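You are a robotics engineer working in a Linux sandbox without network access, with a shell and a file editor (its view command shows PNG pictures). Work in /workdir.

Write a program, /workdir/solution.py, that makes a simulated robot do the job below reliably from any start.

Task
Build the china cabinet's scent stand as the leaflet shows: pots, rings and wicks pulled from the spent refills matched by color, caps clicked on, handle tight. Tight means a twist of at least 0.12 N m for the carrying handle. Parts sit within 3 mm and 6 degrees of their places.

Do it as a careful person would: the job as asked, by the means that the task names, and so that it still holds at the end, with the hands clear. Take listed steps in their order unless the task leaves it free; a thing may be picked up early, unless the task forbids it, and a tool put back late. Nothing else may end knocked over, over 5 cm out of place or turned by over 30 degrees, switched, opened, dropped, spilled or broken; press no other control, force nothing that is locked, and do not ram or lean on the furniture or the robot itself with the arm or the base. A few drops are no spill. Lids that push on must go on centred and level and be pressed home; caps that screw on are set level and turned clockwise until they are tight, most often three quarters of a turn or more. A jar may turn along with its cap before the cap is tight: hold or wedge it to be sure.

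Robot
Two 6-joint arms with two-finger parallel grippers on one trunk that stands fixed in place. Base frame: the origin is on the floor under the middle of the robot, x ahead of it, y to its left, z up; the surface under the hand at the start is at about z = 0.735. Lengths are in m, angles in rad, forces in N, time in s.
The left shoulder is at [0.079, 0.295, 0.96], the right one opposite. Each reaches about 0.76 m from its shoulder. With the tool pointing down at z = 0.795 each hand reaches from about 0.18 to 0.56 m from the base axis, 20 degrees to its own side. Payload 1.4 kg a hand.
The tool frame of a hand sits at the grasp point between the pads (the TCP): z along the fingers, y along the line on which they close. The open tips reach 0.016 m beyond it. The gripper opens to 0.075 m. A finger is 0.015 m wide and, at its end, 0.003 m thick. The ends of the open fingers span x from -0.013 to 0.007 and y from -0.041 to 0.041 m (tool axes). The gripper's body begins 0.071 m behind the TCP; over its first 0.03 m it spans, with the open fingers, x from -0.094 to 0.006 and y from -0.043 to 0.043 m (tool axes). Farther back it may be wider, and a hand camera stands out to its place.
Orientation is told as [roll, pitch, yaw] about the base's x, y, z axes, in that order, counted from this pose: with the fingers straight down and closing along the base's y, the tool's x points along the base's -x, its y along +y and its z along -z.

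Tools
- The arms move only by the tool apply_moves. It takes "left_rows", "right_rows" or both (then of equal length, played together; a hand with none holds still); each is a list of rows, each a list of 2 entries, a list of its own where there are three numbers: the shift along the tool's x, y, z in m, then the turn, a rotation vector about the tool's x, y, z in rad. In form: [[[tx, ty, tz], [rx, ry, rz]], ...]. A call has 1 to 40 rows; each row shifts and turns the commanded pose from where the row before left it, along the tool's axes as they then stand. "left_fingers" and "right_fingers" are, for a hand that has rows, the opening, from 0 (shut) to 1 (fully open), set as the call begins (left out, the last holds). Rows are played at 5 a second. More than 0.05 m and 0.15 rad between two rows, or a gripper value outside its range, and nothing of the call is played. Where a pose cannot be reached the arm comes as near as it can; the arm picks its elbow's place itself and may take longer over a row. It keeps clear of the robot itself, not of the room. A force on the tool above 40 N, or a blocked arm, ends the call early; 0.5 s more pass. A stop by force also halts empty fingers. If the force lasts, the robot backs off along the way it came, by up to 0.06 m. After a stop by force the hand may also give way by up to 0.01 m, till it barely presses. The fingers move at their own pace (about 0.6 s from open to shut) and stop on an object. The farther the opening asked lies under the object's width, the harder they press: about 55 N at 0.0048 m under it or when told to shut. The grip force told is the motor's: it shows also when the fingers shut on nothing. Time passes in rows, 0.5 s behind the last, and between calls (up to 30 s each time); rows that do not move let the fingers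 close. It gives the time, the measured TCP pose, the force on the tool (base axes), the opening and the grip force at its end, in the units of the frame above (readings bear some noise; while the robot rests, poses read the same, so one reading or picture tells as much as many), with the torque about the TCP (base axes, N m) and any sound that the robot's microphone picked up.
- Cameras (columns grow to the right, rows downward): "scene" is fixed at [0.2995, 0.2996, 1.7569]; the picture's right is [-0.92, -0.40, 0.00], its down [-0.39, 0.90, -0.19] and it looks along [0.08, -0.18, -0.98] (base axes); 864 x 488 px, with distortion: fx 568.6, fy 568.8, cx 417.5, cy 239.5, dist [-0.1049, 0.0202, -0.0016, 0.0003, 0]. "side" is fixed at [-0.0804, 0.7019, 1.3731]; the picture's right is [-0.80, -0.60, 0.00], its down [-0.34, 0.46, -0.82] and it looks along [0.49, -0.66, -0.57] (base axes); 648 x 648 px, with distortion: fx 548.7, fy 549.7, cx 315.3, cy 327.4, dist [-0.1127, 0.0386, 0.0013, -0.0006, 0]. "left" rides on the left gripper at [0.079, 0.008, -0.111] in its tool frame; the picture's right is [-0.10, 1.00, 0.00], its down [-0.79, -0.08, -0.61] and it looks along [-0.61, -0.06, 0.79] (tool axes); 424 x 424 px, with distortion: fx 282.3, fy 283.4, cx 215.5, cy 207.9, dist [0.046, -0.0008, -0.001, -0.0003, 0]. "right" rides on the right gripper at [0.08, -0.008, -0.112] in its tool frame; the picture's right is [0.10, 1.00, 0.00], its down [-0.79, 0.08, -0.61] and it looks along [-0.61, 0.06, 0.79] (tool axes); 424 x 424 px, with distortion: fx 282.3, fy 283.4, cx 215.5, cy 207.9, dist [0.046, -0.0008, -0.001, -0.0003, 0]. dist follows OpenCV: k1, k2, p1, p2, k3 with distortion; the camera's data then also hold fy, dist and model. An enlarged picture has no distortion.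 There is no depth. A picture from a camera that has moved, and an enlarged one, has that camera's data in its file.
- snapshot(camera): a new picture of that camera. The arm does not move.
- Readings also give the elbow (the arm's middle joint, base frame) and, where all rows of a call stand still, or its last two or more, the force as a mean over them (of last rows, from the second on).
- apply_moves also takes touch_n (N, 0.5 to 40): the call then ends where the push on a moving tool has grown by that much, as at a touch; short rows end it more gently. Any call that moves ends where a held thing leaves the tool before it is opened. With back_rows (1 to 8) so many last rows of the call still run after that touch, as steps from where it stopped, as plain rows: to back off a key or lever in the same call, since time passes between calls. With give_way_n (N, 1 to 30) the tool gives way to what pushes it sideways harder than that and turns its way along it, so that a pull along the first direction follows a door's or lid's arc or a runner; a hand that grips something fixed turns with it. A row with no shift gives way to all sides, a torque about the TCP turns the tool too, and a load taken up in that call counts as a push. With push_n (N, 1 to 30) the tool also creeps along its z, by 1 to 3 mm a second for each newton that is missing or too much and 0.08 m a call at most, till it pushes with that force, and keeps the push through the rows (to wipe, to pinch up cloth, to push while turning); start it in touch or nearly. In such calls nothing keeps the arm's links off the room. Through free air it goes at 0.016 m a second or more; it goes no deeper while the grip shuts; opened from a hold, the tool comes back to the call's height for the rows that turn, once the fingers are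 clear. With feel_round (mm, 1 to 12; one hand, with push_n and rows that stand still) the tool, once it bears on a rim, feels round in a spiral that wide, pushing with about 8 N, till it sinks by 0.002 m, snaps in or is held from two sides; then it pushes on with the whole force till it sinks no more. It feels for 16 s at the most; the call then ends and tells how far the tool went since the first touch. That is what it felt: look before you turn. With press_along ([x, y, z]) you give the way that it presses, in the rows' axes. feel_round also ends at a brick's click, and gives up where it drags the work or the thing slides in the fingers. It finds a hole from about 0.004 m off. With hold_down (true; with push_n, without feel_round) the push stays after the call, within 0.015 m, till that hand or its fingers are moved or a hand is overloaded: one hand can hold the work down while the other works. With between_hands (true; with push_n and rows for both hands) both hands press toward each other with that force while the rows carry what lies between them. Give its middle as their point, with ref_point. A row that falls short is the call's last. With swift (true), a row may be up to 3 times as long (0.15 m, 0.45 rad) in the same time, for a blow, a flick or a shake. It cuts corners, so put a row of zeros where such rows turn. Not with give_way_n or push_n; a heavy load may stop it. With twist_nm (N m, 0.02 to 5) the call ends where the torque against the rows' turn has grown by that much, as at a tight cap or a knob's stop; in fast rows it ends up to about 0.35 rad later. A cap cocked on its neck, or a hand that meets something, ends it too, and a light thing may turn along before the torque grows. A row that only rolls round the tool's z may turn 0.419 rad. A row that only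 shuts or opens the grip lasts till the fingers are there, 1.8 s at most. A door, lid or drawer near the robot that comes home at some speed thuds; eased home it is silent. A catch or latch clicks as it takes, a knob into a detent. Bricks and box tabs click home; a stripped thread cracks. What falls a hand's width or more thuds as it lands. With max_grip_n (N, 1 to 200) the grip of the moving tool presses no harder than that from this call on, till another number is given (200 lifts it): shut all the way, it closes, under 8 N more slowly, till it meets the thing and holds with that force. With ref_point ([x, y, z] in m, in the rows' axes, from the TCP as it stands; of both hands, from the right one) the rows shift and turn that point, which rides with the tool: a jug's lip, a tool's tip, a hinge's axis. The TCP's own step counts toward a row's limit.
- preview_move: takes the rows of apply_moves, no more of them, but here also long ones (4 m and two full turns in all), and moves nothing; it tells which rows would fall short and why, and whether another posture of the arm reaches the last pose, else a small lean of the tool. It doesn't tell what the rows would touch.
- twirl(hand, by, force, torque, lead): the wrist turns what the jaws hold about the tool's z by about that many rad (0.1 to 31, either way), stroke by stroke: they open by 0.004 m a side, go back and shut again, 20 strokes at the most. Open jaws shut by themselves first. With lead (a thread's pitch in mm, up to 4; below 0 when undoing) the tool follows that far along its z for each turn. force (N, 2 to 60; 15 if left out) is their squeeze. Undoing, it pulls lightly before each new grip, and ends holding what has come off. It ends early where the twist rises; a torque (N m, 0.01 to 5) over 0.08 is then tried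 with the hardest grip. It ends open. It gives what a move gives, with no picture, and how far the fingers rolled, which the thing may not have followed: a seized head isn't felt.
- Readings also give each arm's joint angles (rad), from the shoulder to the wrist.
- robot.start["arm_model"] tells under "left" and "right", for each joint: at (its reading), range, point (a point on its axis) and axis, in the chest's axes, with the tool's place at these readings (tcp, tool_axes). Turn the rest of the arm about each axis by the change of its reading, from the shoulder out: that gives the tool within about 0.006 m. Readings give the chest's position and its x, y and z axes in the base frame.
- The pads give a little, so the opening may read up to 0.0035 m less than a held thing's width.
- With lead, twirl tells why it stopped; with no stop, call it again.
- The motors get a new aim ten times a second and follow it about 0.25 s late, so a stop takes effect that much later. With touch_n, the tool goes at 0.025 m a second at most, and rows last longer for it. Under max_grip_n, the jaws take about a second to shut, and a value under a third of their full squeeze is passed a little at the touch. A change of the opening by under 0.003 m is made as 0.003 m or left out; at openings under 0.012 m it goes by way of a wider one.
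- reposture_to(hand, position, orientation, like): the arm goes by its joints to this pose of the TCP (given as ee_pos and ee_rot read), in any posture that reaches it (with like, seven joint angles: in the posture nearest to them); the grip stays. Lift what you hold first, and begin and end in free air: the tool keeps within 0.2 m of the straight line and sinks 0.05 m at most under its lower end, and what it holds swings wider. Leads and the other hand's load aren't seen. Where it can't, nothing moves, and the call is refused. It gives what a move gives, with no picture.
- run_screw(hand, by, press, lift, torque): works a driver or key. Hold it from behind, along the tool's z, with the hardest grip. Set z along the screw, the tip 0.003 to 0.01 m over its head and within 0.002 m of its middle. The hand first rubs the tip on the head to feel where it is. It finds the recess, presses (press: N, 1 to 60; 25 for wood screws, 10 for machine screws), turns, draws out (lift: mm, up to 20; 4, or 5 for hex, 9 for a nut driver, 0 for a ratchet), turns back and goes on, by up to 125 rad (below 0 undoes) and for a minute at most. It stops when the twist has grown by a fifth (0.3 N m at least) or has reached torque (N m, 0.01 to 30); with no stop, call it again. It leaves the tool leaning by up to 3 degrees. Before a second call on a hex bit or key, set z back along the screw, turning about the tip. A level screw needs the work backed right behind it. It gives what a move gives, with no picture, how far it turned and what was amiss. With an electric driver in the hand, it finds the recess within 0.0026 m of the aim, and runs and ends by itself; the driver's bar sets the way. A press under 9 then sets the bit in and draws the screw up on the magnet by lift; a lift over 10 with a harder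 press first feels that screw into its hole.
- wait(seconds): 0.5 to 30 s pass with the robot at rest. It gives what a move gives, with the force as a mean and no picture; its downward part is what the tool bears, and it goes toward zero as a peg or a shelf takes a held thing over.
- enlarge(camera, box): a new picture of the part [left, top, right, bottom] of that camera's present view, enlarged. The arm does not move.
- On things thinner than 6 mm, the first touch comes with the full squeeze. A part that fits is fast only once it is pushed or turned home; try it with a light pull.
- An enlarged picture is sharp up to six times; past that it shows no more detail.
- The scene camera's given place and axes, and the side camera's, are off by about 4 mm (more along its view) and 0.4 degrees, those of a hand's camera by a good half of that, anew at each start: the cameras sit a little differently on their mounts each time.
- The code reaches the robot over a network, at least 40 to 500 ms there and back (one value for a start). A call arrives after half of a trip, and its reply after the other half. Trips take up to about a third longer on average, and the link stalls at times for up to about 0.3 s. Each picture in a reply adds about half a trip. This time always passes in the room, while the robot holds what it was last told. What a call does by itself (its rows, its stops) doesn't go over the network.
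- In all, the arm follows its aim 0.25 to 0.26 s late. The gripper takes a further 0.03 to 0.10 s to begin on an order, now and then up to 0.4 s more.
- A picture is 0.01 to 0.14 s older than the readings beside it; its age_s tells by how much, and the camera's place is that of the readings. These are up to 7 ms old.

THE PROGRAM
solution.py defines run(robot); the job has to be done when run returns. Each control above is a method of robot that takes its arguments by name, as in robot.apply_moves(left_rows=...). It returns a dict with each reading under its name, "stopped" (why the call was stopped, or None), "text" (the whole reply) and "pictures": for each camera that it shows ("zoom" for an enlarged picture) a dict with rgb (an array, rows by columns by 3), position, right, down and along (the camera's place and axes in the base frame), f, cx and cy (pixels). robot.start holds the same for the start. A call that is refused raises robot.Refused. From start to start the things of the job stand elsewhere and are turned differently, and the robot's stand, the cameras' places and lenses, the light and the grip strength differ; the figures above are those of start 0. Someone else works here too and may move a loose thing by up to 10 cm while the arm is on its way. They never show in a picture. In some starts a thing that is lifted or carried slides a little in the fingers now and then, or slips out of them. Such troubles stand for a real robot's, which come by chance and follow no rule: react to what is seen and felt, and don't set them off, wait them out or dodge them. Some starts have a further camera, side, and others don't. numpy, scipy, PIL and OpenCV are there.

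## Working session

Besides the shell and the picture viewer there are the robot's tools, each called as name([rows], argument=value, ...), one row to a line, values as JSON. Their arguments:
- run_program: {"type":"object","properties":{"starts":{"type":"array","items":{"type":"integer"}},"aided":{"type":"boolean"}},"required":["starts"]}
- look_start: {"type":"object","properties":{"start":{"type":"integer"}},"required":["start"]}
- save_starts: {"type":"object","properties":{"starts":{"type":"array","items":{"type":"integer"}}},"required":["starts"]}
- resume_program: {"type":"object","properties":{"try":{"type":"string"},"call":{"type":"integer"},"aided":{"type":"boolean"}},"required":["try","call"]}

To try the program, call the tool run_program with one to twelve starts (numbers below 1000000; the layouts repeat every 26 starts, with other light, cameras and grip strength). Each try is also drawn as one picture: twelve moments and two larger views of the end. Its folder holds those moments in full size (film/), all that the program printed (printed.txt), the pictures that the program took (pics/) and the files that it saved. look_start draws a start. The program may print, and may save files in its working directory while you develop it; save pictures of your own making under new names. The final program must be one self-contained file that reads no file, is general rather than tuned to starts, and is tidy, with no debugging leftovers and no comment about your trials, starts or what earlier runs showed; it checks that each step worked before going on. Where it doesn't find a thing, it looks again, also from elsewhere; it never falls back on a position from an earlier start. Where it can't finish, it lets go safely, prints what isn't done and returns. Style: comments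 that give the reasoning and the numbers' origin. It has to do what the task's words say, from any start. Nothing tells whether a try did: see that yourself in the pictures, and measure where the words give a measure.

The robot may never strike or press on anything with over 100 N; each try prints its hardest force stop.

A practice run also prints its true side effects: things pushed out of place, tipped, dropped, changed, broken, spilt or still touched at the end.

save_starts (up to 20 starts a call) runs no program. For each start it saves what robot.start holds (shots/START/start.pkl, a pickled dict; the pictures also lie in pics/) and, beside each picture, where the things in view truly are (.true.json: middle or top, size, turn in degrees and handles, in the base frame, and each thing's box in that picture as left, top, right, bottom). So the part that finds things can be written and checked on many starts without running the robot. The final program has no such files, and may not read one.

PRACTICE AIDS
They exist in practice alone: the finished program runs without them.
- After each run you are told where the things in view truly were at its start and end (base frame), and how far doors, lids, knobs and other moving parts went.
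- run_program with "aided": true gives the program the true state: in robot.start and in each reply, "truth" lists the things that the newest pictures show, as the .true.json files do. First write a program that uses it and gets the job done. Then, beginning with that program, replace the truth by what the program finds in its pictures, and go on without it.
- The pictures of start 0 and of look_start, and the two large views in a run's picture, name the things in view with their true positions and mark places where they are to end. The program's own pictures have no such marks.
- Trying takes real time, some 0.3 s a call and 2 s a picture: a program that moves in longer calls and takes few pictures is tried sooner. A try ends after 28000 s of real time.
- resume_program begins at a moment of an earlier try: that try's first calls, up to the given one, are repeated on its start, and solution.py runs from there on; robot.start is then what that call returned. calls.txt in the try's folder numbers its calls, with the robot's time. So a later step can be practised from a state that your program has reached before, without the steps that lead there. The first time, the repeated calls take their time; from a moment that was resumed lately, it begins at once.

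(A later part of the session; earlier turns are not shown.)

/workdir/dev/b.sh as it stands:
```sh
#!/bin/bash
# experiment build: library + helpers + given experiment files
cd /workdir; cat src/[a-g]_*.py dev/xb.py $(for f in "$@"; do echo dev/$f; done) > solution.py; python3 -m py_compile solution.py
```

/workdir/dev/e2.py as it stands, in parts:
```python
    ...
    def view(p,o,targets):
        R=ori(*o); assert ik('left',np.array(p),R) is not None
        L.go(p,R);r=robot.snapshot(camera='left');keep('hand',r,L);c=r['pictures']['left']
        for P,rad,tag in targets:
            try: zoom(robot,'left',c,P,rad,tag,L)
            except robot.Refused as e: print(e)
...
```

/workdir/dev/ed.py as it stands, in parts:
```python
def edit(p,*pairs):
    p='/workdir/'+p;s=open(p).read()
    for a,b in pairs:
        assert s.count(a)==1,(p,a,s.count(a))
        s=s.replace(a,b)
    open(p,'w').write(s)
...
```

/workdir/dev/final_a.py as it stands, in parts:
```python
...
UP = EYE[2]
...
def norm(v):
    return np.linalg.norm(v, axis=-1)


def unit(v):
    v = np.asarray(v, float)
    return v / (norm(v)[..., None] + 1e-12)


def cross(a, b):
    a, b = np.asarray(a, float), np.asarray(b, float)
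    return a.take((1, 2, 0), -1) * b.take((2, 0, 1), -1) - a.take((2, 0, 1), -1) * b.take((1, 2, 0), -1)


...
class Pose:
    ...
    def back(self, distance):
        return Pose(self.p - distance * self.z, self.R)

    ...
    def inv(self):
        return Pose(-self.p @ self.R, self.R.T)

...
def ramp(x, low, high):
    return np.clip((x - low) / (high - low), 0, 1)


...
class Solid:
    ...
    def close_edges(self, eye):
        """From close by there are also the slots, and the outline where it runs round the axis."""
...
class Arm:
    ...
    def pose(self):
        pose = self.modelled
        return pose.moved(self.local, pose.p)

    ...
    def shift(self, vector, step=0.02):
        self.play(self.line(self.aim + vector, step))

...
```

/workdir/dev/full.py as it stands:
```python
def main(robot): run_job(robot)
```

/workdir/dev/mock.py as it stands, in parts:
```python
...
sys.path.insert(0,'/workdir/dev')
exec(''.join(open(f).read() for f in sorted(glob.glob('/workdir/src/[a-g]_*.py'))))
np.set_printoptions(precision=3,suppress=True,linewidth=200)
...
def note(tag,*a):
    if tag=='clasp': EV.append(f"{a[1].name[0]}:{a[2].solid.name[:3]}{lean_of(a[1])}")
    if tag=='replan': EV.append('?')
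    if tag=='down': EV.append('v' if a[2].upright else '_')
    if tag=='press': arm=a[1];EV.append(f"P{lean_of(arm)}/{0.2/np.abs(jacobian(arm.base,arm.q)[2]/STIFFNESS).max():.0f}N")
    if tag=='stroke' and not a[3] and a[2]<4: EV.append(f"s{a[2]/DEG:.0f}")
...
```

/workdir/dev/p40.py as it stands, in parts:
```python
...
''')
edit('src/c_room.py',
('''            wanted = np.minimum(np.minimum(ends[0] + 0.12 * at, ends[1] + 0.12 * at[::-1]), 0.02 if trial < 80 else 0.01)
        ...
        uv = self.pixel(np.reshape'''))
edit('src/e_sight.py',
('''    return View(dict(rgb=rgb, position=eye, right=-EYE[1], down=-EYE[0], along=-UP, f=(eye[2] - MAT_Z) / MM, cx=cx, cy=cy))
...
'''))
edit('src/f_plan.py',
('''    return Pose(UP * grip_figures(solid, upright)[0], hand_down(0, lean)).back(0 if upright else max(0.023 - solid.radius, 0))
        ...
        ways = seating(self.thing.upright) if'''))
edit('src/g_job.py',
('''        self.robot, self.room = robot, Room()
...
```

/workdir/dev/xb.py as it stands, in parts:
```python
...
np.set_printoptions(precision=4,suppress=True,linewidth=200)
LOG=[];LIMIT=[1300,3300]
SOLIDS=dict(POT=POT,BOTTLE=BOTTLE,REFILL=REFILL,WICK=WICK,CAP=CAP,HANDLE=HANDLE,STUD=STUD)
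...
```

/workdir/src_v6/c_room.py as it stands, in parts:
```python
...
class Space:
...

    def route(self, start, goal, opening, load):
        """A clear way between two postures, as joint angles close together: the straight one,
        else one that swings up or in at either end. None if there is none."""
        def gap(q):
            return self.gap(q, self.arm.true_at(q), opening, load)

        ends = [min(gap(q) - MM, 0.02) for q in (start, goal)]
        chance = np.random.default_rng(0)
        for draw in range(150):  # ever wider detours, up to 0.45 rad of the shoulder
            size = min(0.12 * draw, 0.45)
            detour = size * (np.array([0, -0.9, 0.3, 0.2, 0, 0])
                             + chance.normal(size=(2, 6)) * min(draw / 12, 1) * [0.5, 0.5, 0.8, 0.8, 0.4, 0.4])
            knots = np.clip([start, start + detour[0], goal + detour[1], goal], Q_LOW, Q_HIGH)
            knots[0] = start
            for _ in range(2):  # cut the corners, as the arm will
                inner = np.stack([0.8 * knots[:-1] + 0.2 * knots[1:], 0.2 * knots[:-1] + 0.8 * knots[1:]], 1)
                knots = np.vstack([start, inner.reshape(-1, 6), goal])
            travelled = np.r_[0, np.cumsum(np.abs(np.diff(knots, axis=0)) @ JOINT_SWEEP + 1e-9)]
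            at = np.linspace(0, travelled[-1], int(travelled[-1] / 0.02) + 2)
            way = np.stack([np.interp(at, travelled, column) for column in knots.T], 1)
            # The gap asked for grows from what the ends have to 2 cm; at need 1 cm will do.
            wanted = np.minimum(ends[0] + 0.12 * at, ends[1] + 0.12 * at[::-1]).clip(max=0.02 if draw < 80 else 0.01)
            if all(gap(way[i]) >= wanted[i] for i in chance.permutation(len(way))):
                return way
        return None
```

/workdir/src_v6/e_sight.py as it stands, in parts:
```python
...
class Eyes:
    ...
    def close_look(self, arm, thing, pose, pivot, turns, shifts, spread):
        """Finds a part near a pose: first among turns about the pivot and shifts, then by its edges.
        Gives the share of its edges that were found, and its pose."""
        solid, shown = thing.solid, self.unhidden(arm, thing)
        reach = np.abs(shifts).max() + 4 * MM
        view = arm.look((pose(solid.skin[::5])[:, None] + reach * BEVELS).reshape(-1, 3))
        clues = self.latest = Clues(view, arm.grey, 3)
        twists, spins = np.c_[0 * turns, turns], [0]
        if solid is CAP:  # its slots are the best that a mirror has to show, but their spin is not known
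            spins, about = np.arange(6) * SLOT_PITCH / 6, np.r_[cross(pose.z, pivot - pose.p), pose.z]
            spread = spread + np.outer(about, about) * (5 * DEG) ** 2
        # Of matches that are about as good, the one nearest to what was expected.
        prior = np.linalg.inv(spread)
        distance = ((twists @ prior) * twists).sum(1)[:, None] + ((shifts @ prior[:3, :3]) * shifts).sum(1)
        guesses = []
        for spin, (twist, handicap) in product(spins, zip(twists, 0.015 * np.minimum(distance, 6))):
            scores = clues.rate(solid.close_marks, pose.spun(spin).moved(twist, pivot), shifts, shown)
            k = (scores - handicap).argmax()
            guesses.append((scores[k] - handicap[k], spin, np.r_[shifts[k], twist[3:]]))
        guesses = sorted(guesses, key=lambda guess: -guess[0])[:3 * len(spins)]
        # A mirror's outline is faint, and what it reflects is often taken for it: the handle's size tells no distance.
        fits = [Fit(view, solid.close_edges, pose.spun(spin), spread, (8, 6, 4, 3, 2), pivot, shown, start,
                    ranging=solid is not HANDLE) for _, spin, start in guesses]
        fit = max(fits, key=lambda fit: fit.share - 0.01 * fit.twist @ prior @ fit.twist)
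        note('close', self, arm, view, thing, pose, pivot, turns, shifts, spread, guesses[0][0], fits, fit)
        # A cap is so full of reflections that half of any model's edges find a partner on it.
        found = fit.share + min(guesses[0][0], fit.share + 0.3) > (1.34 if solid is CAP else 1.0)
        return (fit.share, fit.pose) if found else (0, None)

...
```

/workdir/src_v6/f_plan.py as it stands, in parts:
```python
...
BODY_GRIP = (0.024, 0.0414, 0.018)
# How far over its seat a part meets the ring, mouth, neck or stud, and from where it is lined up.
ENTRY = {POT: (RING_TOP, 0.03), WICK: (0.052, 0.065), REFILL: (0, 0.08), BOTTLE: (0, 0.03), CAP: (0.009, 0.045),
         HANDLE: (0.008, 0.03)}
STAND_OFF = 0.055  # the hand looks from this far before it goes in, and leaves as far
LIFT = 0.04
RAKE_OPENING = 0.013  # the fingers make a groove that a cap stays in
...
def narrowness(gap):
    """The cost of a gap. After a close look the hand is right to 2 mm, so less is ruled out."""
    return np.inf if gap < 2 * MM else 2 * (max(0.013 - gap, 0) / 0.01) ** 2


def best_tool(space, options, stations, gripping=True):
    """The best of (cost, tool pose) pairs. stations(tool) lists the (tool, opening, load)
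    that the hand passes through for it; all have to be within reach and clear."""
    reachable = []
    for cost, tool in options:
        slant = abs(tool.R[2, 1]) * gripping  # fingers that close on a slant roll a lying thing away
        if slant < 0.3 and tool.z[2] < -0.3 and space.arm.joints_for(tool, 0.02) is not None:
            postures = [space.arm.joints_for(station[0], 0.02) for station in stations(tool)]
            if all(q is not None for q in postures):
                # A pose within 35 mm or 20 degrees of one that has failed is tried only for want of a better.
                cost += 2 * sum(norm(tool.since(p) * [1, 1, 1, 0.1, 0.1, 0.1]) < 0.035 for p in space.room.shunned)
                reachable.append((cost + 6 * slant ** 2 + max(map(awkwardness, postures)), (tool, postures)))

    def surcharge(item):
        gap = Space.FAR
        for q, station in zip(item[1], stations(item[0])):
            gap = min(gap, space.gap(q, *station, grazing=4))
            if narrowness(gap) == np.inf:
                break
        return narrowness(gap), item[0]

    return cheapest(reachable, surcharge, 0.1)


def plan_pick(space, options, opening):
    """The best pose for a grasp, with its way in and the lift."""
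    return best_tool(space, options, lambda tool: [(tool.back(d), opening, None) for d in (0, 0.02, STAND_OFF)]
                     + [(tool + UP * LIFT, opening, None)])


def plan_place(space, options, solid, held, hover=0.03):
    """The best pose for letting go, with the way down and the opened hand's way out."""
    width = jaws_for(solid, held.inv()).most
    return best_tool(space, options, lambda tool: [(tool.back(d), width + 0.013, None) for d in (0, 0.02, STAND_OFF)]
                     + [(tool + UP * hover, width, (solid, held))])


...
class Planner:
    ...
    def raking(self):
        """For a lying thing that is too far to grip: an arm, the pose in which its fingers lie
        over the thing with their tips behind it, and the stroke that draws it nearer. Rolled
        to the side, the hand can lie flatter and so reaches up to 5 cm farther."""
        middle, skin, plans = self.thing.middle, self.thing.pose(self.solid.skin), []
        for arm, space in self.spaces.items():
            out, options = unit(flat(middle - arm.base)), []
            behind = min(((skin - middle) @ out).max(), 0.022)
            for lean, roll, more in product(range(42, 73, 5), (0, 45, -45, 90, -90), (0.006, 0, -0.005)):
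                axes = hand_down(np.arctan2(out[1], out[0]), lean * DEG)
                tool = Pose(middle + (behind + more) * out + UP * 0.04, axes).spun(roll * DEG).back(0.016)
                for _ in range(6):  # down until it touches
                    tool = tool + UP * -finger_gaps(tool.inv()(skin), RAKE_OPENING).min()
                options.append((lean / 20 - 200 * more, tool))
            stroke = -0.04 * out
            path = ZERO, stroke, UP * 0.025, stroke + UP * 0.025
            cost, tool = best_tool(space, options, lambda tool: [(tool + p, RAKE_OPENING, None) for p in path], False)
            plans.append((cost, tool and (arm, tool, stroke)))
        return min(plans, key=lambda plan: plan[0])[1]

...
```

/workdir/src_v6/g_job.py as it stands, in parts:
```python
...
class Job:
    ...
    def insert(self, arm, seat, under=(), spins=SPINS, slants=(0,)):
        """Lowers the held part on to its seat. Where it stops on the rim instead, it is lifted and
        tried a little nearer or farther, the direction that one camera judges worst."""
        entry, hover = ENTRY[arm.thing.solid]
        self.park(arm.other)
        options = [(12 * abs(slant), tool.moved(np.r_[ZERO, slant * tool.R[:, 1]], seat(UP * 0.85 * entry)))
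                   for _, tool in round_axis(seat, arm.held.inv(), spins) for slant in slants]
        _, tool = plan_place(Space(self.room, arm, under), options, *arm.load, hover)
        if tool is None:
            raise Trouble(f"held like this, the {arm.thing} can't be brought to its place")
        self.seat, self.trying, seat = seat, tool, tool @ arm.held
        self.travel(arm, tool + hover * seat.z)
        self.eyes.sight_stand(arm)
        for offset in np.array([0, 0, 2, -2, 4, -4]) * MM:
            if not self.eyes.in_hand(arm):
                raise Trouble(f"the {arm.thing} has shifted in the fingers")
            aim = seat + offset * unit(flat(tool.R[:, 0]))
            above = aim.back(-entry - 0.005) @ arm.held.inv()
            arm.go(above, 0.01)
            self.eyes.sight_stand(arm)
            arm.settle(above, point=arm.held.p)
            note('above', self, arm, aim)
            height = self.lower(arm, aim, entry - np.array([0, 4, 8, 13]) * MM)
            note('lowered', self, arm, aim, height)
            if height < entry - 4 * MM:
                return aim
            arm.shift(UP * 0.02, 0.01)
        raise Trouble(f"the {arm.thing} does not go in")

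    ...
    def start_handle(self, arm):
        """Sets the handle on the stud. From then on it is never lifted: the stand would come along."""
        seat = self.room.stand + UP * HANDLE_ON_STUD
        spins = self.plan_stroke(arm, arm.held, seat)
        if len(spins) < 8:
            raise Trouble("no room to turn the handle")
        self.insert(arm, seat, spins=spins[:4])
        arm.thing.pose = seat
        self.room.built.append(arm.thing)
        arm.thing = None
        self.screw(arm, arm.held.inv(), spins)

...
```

```bash
cd /workdir; cp -r src src_v6b; python3 - <<'E'
import sys;sys.path.insert(0,'dev')
from ed import *
edit('src/c_room.py',('''    def route(self, start, goal, opening, load):''','''    def blindness(self, tool, point):
        """The cost of something in the hand camera's line of sight to a point; none from 15 mm beside it."""
        eye = (tool @ self.arm.camera).p
        ahead, cloud = unit(point - eye), self.cloud - eye
        between = cloud[(cloud @ ahead > 0) & (cloud @ ahead < norm(point - eye) - 0.015)]
        return 2.5 * ramp(norm(cross(between, ahead)).min(initial=self.FAR), 0.015, 0.003)

    def route(self, start, goal, opening, load):'''))
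edit('src/f_plan.py',('''def best_tool(space, options, stations, gripping=True):
    """The best of (cost, tool pose) pairs. stations(tool) lists the (tool, opening, load)
    that the hand passes through for it; all have to be within reach and clear."""''','''def best_tool(space, options, stations, sight=None, gripping=True):
    """The best of (cost, tool pose) pairs. stations(tool) lists the (tool, opening, load)
    that the hand passes through for it; all have to be within reach and clear.
    sight(tool) gives the pose from which the hand looks first, and the point that it has to see."""'''),
('''        return narrowness(gap), item[0]
''','''        return narrowness(gap) + (space.blindness(*sight(item[0])) if sight and gap > 0 else 0), item[0]
'''),
('''                     + [(tool + UP * LIFT, opening, None)])''','''                     + [(tool + UP * LIFT, opening, None)], lambda tool: (tool.back(STAND_OFF), tool.p))'''),
('''                     + [(tool + UP * hover, width, (solid, held))])''','''                     + [(tool + UP * hover, width, (solid, held))],
                     lambda tool: (tool + UP * hover, tool(held.p) + UP * hover))'''),
('''            cost, tool = best_tool(space, options, lambda tool: [(tool + p, RAKE_OPENING, None) for p in path], False)
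''','''            cost, tool = best_tool(space, options, lambda tool: [(tool + p, RAKE_OPENING, None) for p in path],
                                   gripping=False)
'''),
('''# How far over its seat a part meets the ring, mouth, neck or stud, and from where it is lined up.
''','''# How far over its seat a part meets the ring, mouth, neck or stud, and from where it is lined up.
# Lower down, the handle's foot would be seen against the stud's disc, which looks just like it.
'''),
("HANDLE: (0.008, 0.03)}","HANDLE: (0.008, 0.055)}"))
edit('src/g_job.py',("self.insert(arm, seat, spins=spins[:4])","self.insert(arm, seat, spins=spins[:max(len(spins) // 3, 4)])  # enough choice to look between two pots"),
("            arm.shift(UP * 0.02, 0.01)\n        raise","            arm.shift(UP * max(hover - entry, 0.02), 0.01)\n        raise"))
edit('src/e_sight.py',('''        return (fit.share, fit.pose) if found else (0, None)''','''        glimpse = fit.count < len(solid.close_edges(pose.inv()(view.pose.p))) / 6
        return (fit.share, fit.pose) if found and not glimpse else (0, None)'''))
E
(for g in "0 1 2 3 4 5 6" "7 8 9 10 11 12" "13 14 15 16 17 18 19" "20 21 22 23 24 25"; do OMP_NUM_THREADS=1 python3 dev/mock.py all $g > tmp/mock_${g%% *}.txt 2>&1 & done; wait); cat tmp/mock_0.txt tmp/mock_7.txt tmp/mock_13.txt tmp/mock_20.txt | sed -E 's/[lr]:ref[0-9]+ [lr]:ref[0-9]+ [lr]:emp[0-9]+ v/W/g' | cut -c1-330; nproc
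```

```text
0 sim 871 calls 425 cpu 48 l:pot20 l:pot20 l:pot20 l:pot20 W W W W l:cap38 v l:cap10 P6/40N r:cap10 _ l:cap50 v l:cap10 P6/37N l:cap10 _ l:cap50 v l:cap10 P7/51N l:cap24 _ l:cap44 v l:cap10 P7/45N l:han20 s144
1 sim 915 calls 437 cpu 49 l:pot20 l:pot20 l:pot20 l:pot20 W W W W l:cap10 _ r:cap50 v l:cap10 P6/39N l:cap10 _ r:cap50 v l:cap10 P6/35N r:cap24 _ l:cap50 v l:cap10 P7/48N r:cap38 _ r:cap38 v l:cap10 P6/42N l:han27 s138
2 sim 866 calls 427 cpu 36 r:pot20 r:pot20 r:pot20 l:pot20 W W W W l:cap10 _ l:cap38 v l:cap20 P14/34N l:cap32 _ l:cap50 v r:cap20 P14/38N r:cap50 v r:cap10 P6/39N r:cap32 _ r:cap50 v r:cap10 P7/45N r:han27 s138
3 sim 896 calls 439 cpu 63 l:pot20 l:pot20 r:pot20 l:pot20 W W W W l:cap10 _ l:cap38 v l:cap10 P6/38N r:cap24 _ r:cap38 v r:cap20 P14/35N l:cap24 _ l:cap38 v l:cap10 P7/46N r:cap24 _ l:cap50 v l:cap10 P6/40N l:han27 s138
4 sim 818 calls 407 cpu 36 l:pot20 r:pot20 r:pot20 l:pot20 W W W W l:cap10 P6/35N r:cap10 _ r:cap38 v r:cap10 P6/36N r:cap50 v r:cap10 P6/37N l:cap38 _ l:cap38 v l:cap10 P6/36N r:han33 s120
5 sim 882 calls 431 cpu 36 l:pot20 l:pot20 r:pot20 l:pot20 W W W W l:cap38 v l:cap10 P6/37N r:cap24 _ l:cap50 v l:cap20 P14/34N l:cap50 v l:cap10 P7/44N r:cap47 _ r:cap10 _ r:cap38 v r:cap10 P6/38N l:han33 s132
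6 sim 829 calls 401 cpu 26 l:pot20 l:pot20 l:pot20 l:pot20 W W W W l:cap10 P6/39N r:cap24 _ l:cap50 v l:cap10 P6/36N l:cap50 v l:cap10 P7/48N r:cap43 _ r:cap44 v l:cap10 P7/42N l:han27 s138
7 sim 900 calls 437 cpu 47 l:pot20 l:pot20 l:pot20 l:pot20 W W W W l:cap10 _ l:cap38 v l:cap10 P6/40N r:cap50 _ l:cap50 v l:cap10 P6/37N l:cap32 _ l:cap44 v l:cap10 P7/50N l:cap47 _ l:cap50 v l:cap10 P7/45N l:han27 s138
8 sim 904 calls 441 cpu 81 l:pot20 l:pot20 r:pot20 l:pot20 W W W W r:cap38 _ r:cap38 v l:cap27 P20/39N r:cap24 _ l:cap50 v l:cap20 P14/34N l:cap24 _ l:cap38 v l:cap10 P7/45N l:cap24 _ l:cap38 v l:cap10 P6/39N l:han27 s132
9 sim 1457 calls 613 cpu 114 l:pot20 l:pot20 r:pot20 l:pot20 W W W W l:cap50 v l:cap20 P14/34N r:cap50 v l:cap27 P19/32N l:cap47 _ l:cap50 v l:cap10 P6/40N LOOP
10 sim 903 calls 438 cpu 31 l:pot20 l:pot20 l:pot20 l:pot20 W W W W r:cap24 _ l:cap50 v l:cap10 P6/39N l:cap32 _ l:cap44 v l:cap10 P6/36N l:cap32 _ l:cap50 v l:cap10 P7/49N l:cap47 _ l:cap38 v l:cap10 P7/44N l:han27 s138
11 sim 856 calls 415 cpu 24 l:pot20 l:pot20 l:pot20 l:pot20 W W W W l:cap50 v l:cap10 P6/40N l:cap50 v l:cap10 P6/36N r:cap32 _ l:cap50 v l:cap10 P7/49N l:cap47 _ l:cap38 v l:cap10 P7/43N l:han27 s144
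12 sim 907 calls 432 cpu 27 l:pot20 r:pot20 r:pot20 l:pot20 W W W W l:cap10 _ l:cap38 v l:cap10 P6/39N r:cap50 v r:cap10 P6/39N l:cap10 _ l:cap38 v l:cap10 P7/47N r:cap32 _ r:cap38 v r:cap10 P7/47N l:han27 s138
13 sim 896 calls 443 cpu 32 l:pot27 l:pot33 r:pot27 l:pot20 W W W W l:cap33 P24/32N l:cap24 _ l:cap38 v l:cap33 P23/30N r:cap24 _ l:cap50 v l:cap10 P6/36N r:cap32 _ r:cap38 v r:cap20 P14/33N l:han52 v l:han27 s90 s216
14 sim 880 calls 425 cpu 44 l:pot20 l:pot20 l:pot20 l:pot20 W W W W l:cap10 _ l:cap38 v l:cap10 P6/40N l:cap24 _ r:cap50 v l:cap10 P6/36N r:cap50 v l:cap10 P7/49N r:cap32 _ l:cap50 v l:cap10 P7/43N l:han27 s138
15 sim 897 calls 443 cpu 41 l:pot20 l:pot20 r:pot20 l:pot20 W W W W r:cap50 v l:cap27 P19/35N l:cap32 _ l:cap50 v l:cap27 P19/32N l:cap38 _ l:cap50 v l:cap10 P6/41N r:cap38 _ r:cap44 v r:cap10 P6/35N l:han42 v l:han20 s120
16 sim 875 calls 425 cpu 39 l:pot20 l:pot10 l:pot20 l:pot20 W W W W l:cap10 _ l:cap50 v l:cap10 P6/41N l:cap24 _ l:cap50 v l:cap10 P6/38N l:cap32 _ r:cap50 v l:cap10 P7/52N l:cap50 v l:cap10 P7/47N l:han20 s144
17 sim 855 calls 413 cpu 39 l:pot20 l:pot20 l:pot20 l:pot20 W W W W l:cap50 v l:cap10 P6/39N r:cap50 v l:cap10 P6/36N l:cap10 _ r:cap50 v l:cap10 P7/48N r:cap10 _ r:cap50 v l:cap10 P7/43N l:han27 s138
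18 sim 920 calls 455 cpu 49 r:pot20 l:pot20 r:pot20 l:pot20 W W W W l:cap10 _ l:cap10 _ l:cap38 v l:cap10 P6/35N r:cap24 _ l:cap50 v l:cap20 P13/32N l:cap47 _ l:cap50 v l:cap10 P6/42N l:cap47 _ l:cap38 v l:cap10 P6/36N r:han33 s120
19 sim 878 calls 429 cpu 29 l:pot20 l:pot20 l:pot20 l:pot20 W W W W l:cap10 _ l:cap50 v l:cap10 P6/35N r:cap47 _ r:cap44 v l:cap20 P14/33N r:cap50 v l:cap10 P7/43N l:cap47 _ l:cap44 v l:cap10 P6/38N l:han33 s120
20 sim 900 calls 443 cpu 39 l:pot20 l:pot20 r:pot20 l:pot20 W W W W l:cap24 _ l:cap38 v l:cap20 P14/35N l:cap24 _ l:cap50 v l:cap27 P19/32N r:cap32 _ r:cap50 v l:cap20 P14/42N r:cap50 v r:cap10 P6/36N l:han42 v l:han20 s120
21 sim 854 calls 412 cpu 41 l:pot20 l:pot10 l:pot20 l:pot20 W W W W l:cap10 _ l:cap38 v l:cap10 P6/39N l:cap50 v l:cap10 P6/36N l:cap50 v l:cap10 P7/49N l:cap32 _ r:cap50 v l:cap10 P7/43N l:han27 s138
22 sim 748 calls 365 cpu 27 l:pot20 l:pot20 l:pot20 l:pot20 W W W W l:cap10 P6/39N l:cap10 P6/35N r:cap50 v l:cap10 P7/48N r:cap50 v l:cap10 P6/42N l:han27 s138
23 sim 851 calls 413 cpu 41 l:pot20 l:pot20 l:pot20 l:pot20 W W W W l:cap32 _ l:cap44 v l:cap10 P6/39N l:cap50 v l:cap10 P6/36N l:cap50 v l:cap10 P7/48N r:cap38 _ r:cap50 v l:cap10 P7/43N l:han27 s144
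24 sim 870 calls 417 cpu 35 l:pot20 l:pot20 l:pot20 l:pot20 W W W W l:cap38 v l:cap10 P6/37N r:cap50 v l:cap20 P14/35N r:cap50 _ l:cap50 v l:cap10 P7/45N l:cap47 _ r:cap50 v l:cap10 P6/41N l:han33 s132
25 sim 936 calls 460 cpu 42 l:pot20 r:pot27 r:pot20 l:pot20 W W W W l:cap10 _ l:cap50 v l:cap20 P14/34N r:cap24 _ r:cap44 v r:cap27 P19/31N l:cap32 _ l:cap38 v l:cap10 P6/40N r:cap38 _ r:cap38 v l:cap10 P6/35N l:han42 v l:han20 s114
2
```

```bash
cd /workdir; sed 's#/workdir/src/#/workdir/src_v6b/#' dev/mock.py > tmp/mock_old.py; (OMP_NUM_THREADS=1 python3 tmp/mock_old.py caps 9 > tmp/m9_old.txt 2>&1 &  sed "s#if tag=='replan': EV.append('?')#if tag=='replan': EV.append('?')\n    if tag=='rake': EV.append('R')#" dev/mock.py > tmp/mock_new.py; OMP_NUM_THREADS=1 python3 tmp/mock_new.py caps 9 > tmp/m9_new.txt 2>&1; wait); cut -c1-300 tmp/m9_old.txt tmp/m9_new.txt; grep -l rake runs/*/notes.txt; diff -r src src_v6b | head -70
```

```text
9 sim 1524 calls 557 cpu 73 l:cap50 v l:cap20 P14/34N r:cap50 v l:cap27 P19/32N l:cap47 _ l:cap50 v l:cap10 P6/40N LOOP
9 sim 1524 calls 557 cpu 73 l:cap50 v l:cap20 P14/34N r:cap50 v l:cap27 P19/32N l:cap47 _ l:cap50 v l:cap10 P6/40N R R R R R R R R R R R R R R R R R R R R R R R R R R R R R R R R R R R R R R R R R R R R R R R R R R R R R R R R R R R R R R R R R R R R R R R R R R R R LOOP
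runs/030_start18/notes.txt
runs/030_start19/notes.txt
runs/030_start35/notes.txt
runs/030_start9/notes.txt
runs/031_start113/notes.txt
runs/031_start128/notes.txt
runs/034_start57/notes.txt
runs/034_start58/notes.txt
runs/034_start71/notes.txt
runs/034_start73/notes.txt
runs/035_start61/notes.txt
diff -r src/c_room.py src_v6b/c_room.py
171,177d170
<     def blindness(self, tool, point):
<         """The cost of something in the hand camera's line of sight to a point; none from 15 mm beside it."""
<         eye = (tool @ self.arm.camera).p
<         ahead, cloud = unit(point - eye), self.cloud - eye
<         between = cloud[(cloud @ ahead > 0) & (cloud @ ahead < norm(point - eye) - 0.015)]
<         return 2.5 * ramp(norm(cross(between, ahead)).min(initial=self.FAR), 0.015, 0.003)
< 
diff -r src/e_sight.py src_v6b/e_sight.py
258,259c258
<         glimpse = fit.count < len(solid.close_edges(pose.inv()(view.pose.p))) / 6
<         return (fit.share, fit.pose) if found and not glimpse else (0, None)
---
>         return (fit.share, fit.pose) if found else (0, None)
diff -r src/f_plan.py src_v6b/f_plan.py
10d9
< # Lower down, the handle's foot would be seen against the stud's disc, which looks just like it.
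12c11
<          HANDLE: (0.008, 0.055)}
---
>          HANDLE: (0.008, 0.03)}
65c64
< def best_tool(space, options, stations, sight=None, gripping=True):
---
> def best_tool(space, options, stations, gripping=True):
67,68c66
<     that the hand passes through for it; all have to be within reach and clear.
<     sight(tool) gives the pose from which the hand looks first, and the point that it has to see."""
---
>     that the hand passes through for it; all have to be within reach and clear."""
85c83
<         return narrowness(gap) + (space.blindness(*sight(item[0])) if sight and gap > 0 else 0), item[0]
---
>         return narrowness(gap), item[0]
93c91
<                      + [(tool + UP * LIFT, opening, None)], lambda tool: (tool.back(STAND_OFF), tool.p))
---
>                      + [(tool + UP * LIFT, opening, None)])
100,101c98
<                      + [(tool + UP * hover, width, (solid, held))],
<                      lambda tool: (tool + UP * hover, tool(held.p) + UP * hover))
---
>                      + [(tool + UP * hover, width, (solid, held))])
217,218c214
<             cost, tool = best_tool(space, options, lambda tool: [(tool + p, RAKE_OPENING, None) for p in path],
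<                                    gripping=False)
---
>             cost, tool = best_tool(space, options, lambda tool: [(tool + p, RAKE_OPENING, None) for p in path], False)
diff -r src/g_job.py src_v6b/g_job.py
266c266
<             arm.shift(UP * max(hover - entry, 0.02), 0.01)
---
>             arm.shift(UP * 0.02, 0.01)
463c463
<         self.insert(arm, seat, spins=spins[:max(len(spins) // 3, 4)])  # enough choice to look between two pots
---
>         self.insert(arm, seat, spins=spins[:4])
```

```bash
cd /workdir; sed -i 's/LIMIT=\[1300,3300\]/LIMIT=[1700,9000]/' dev/xb.py; dev/b.sh full.py
```

```text
(no output)
```

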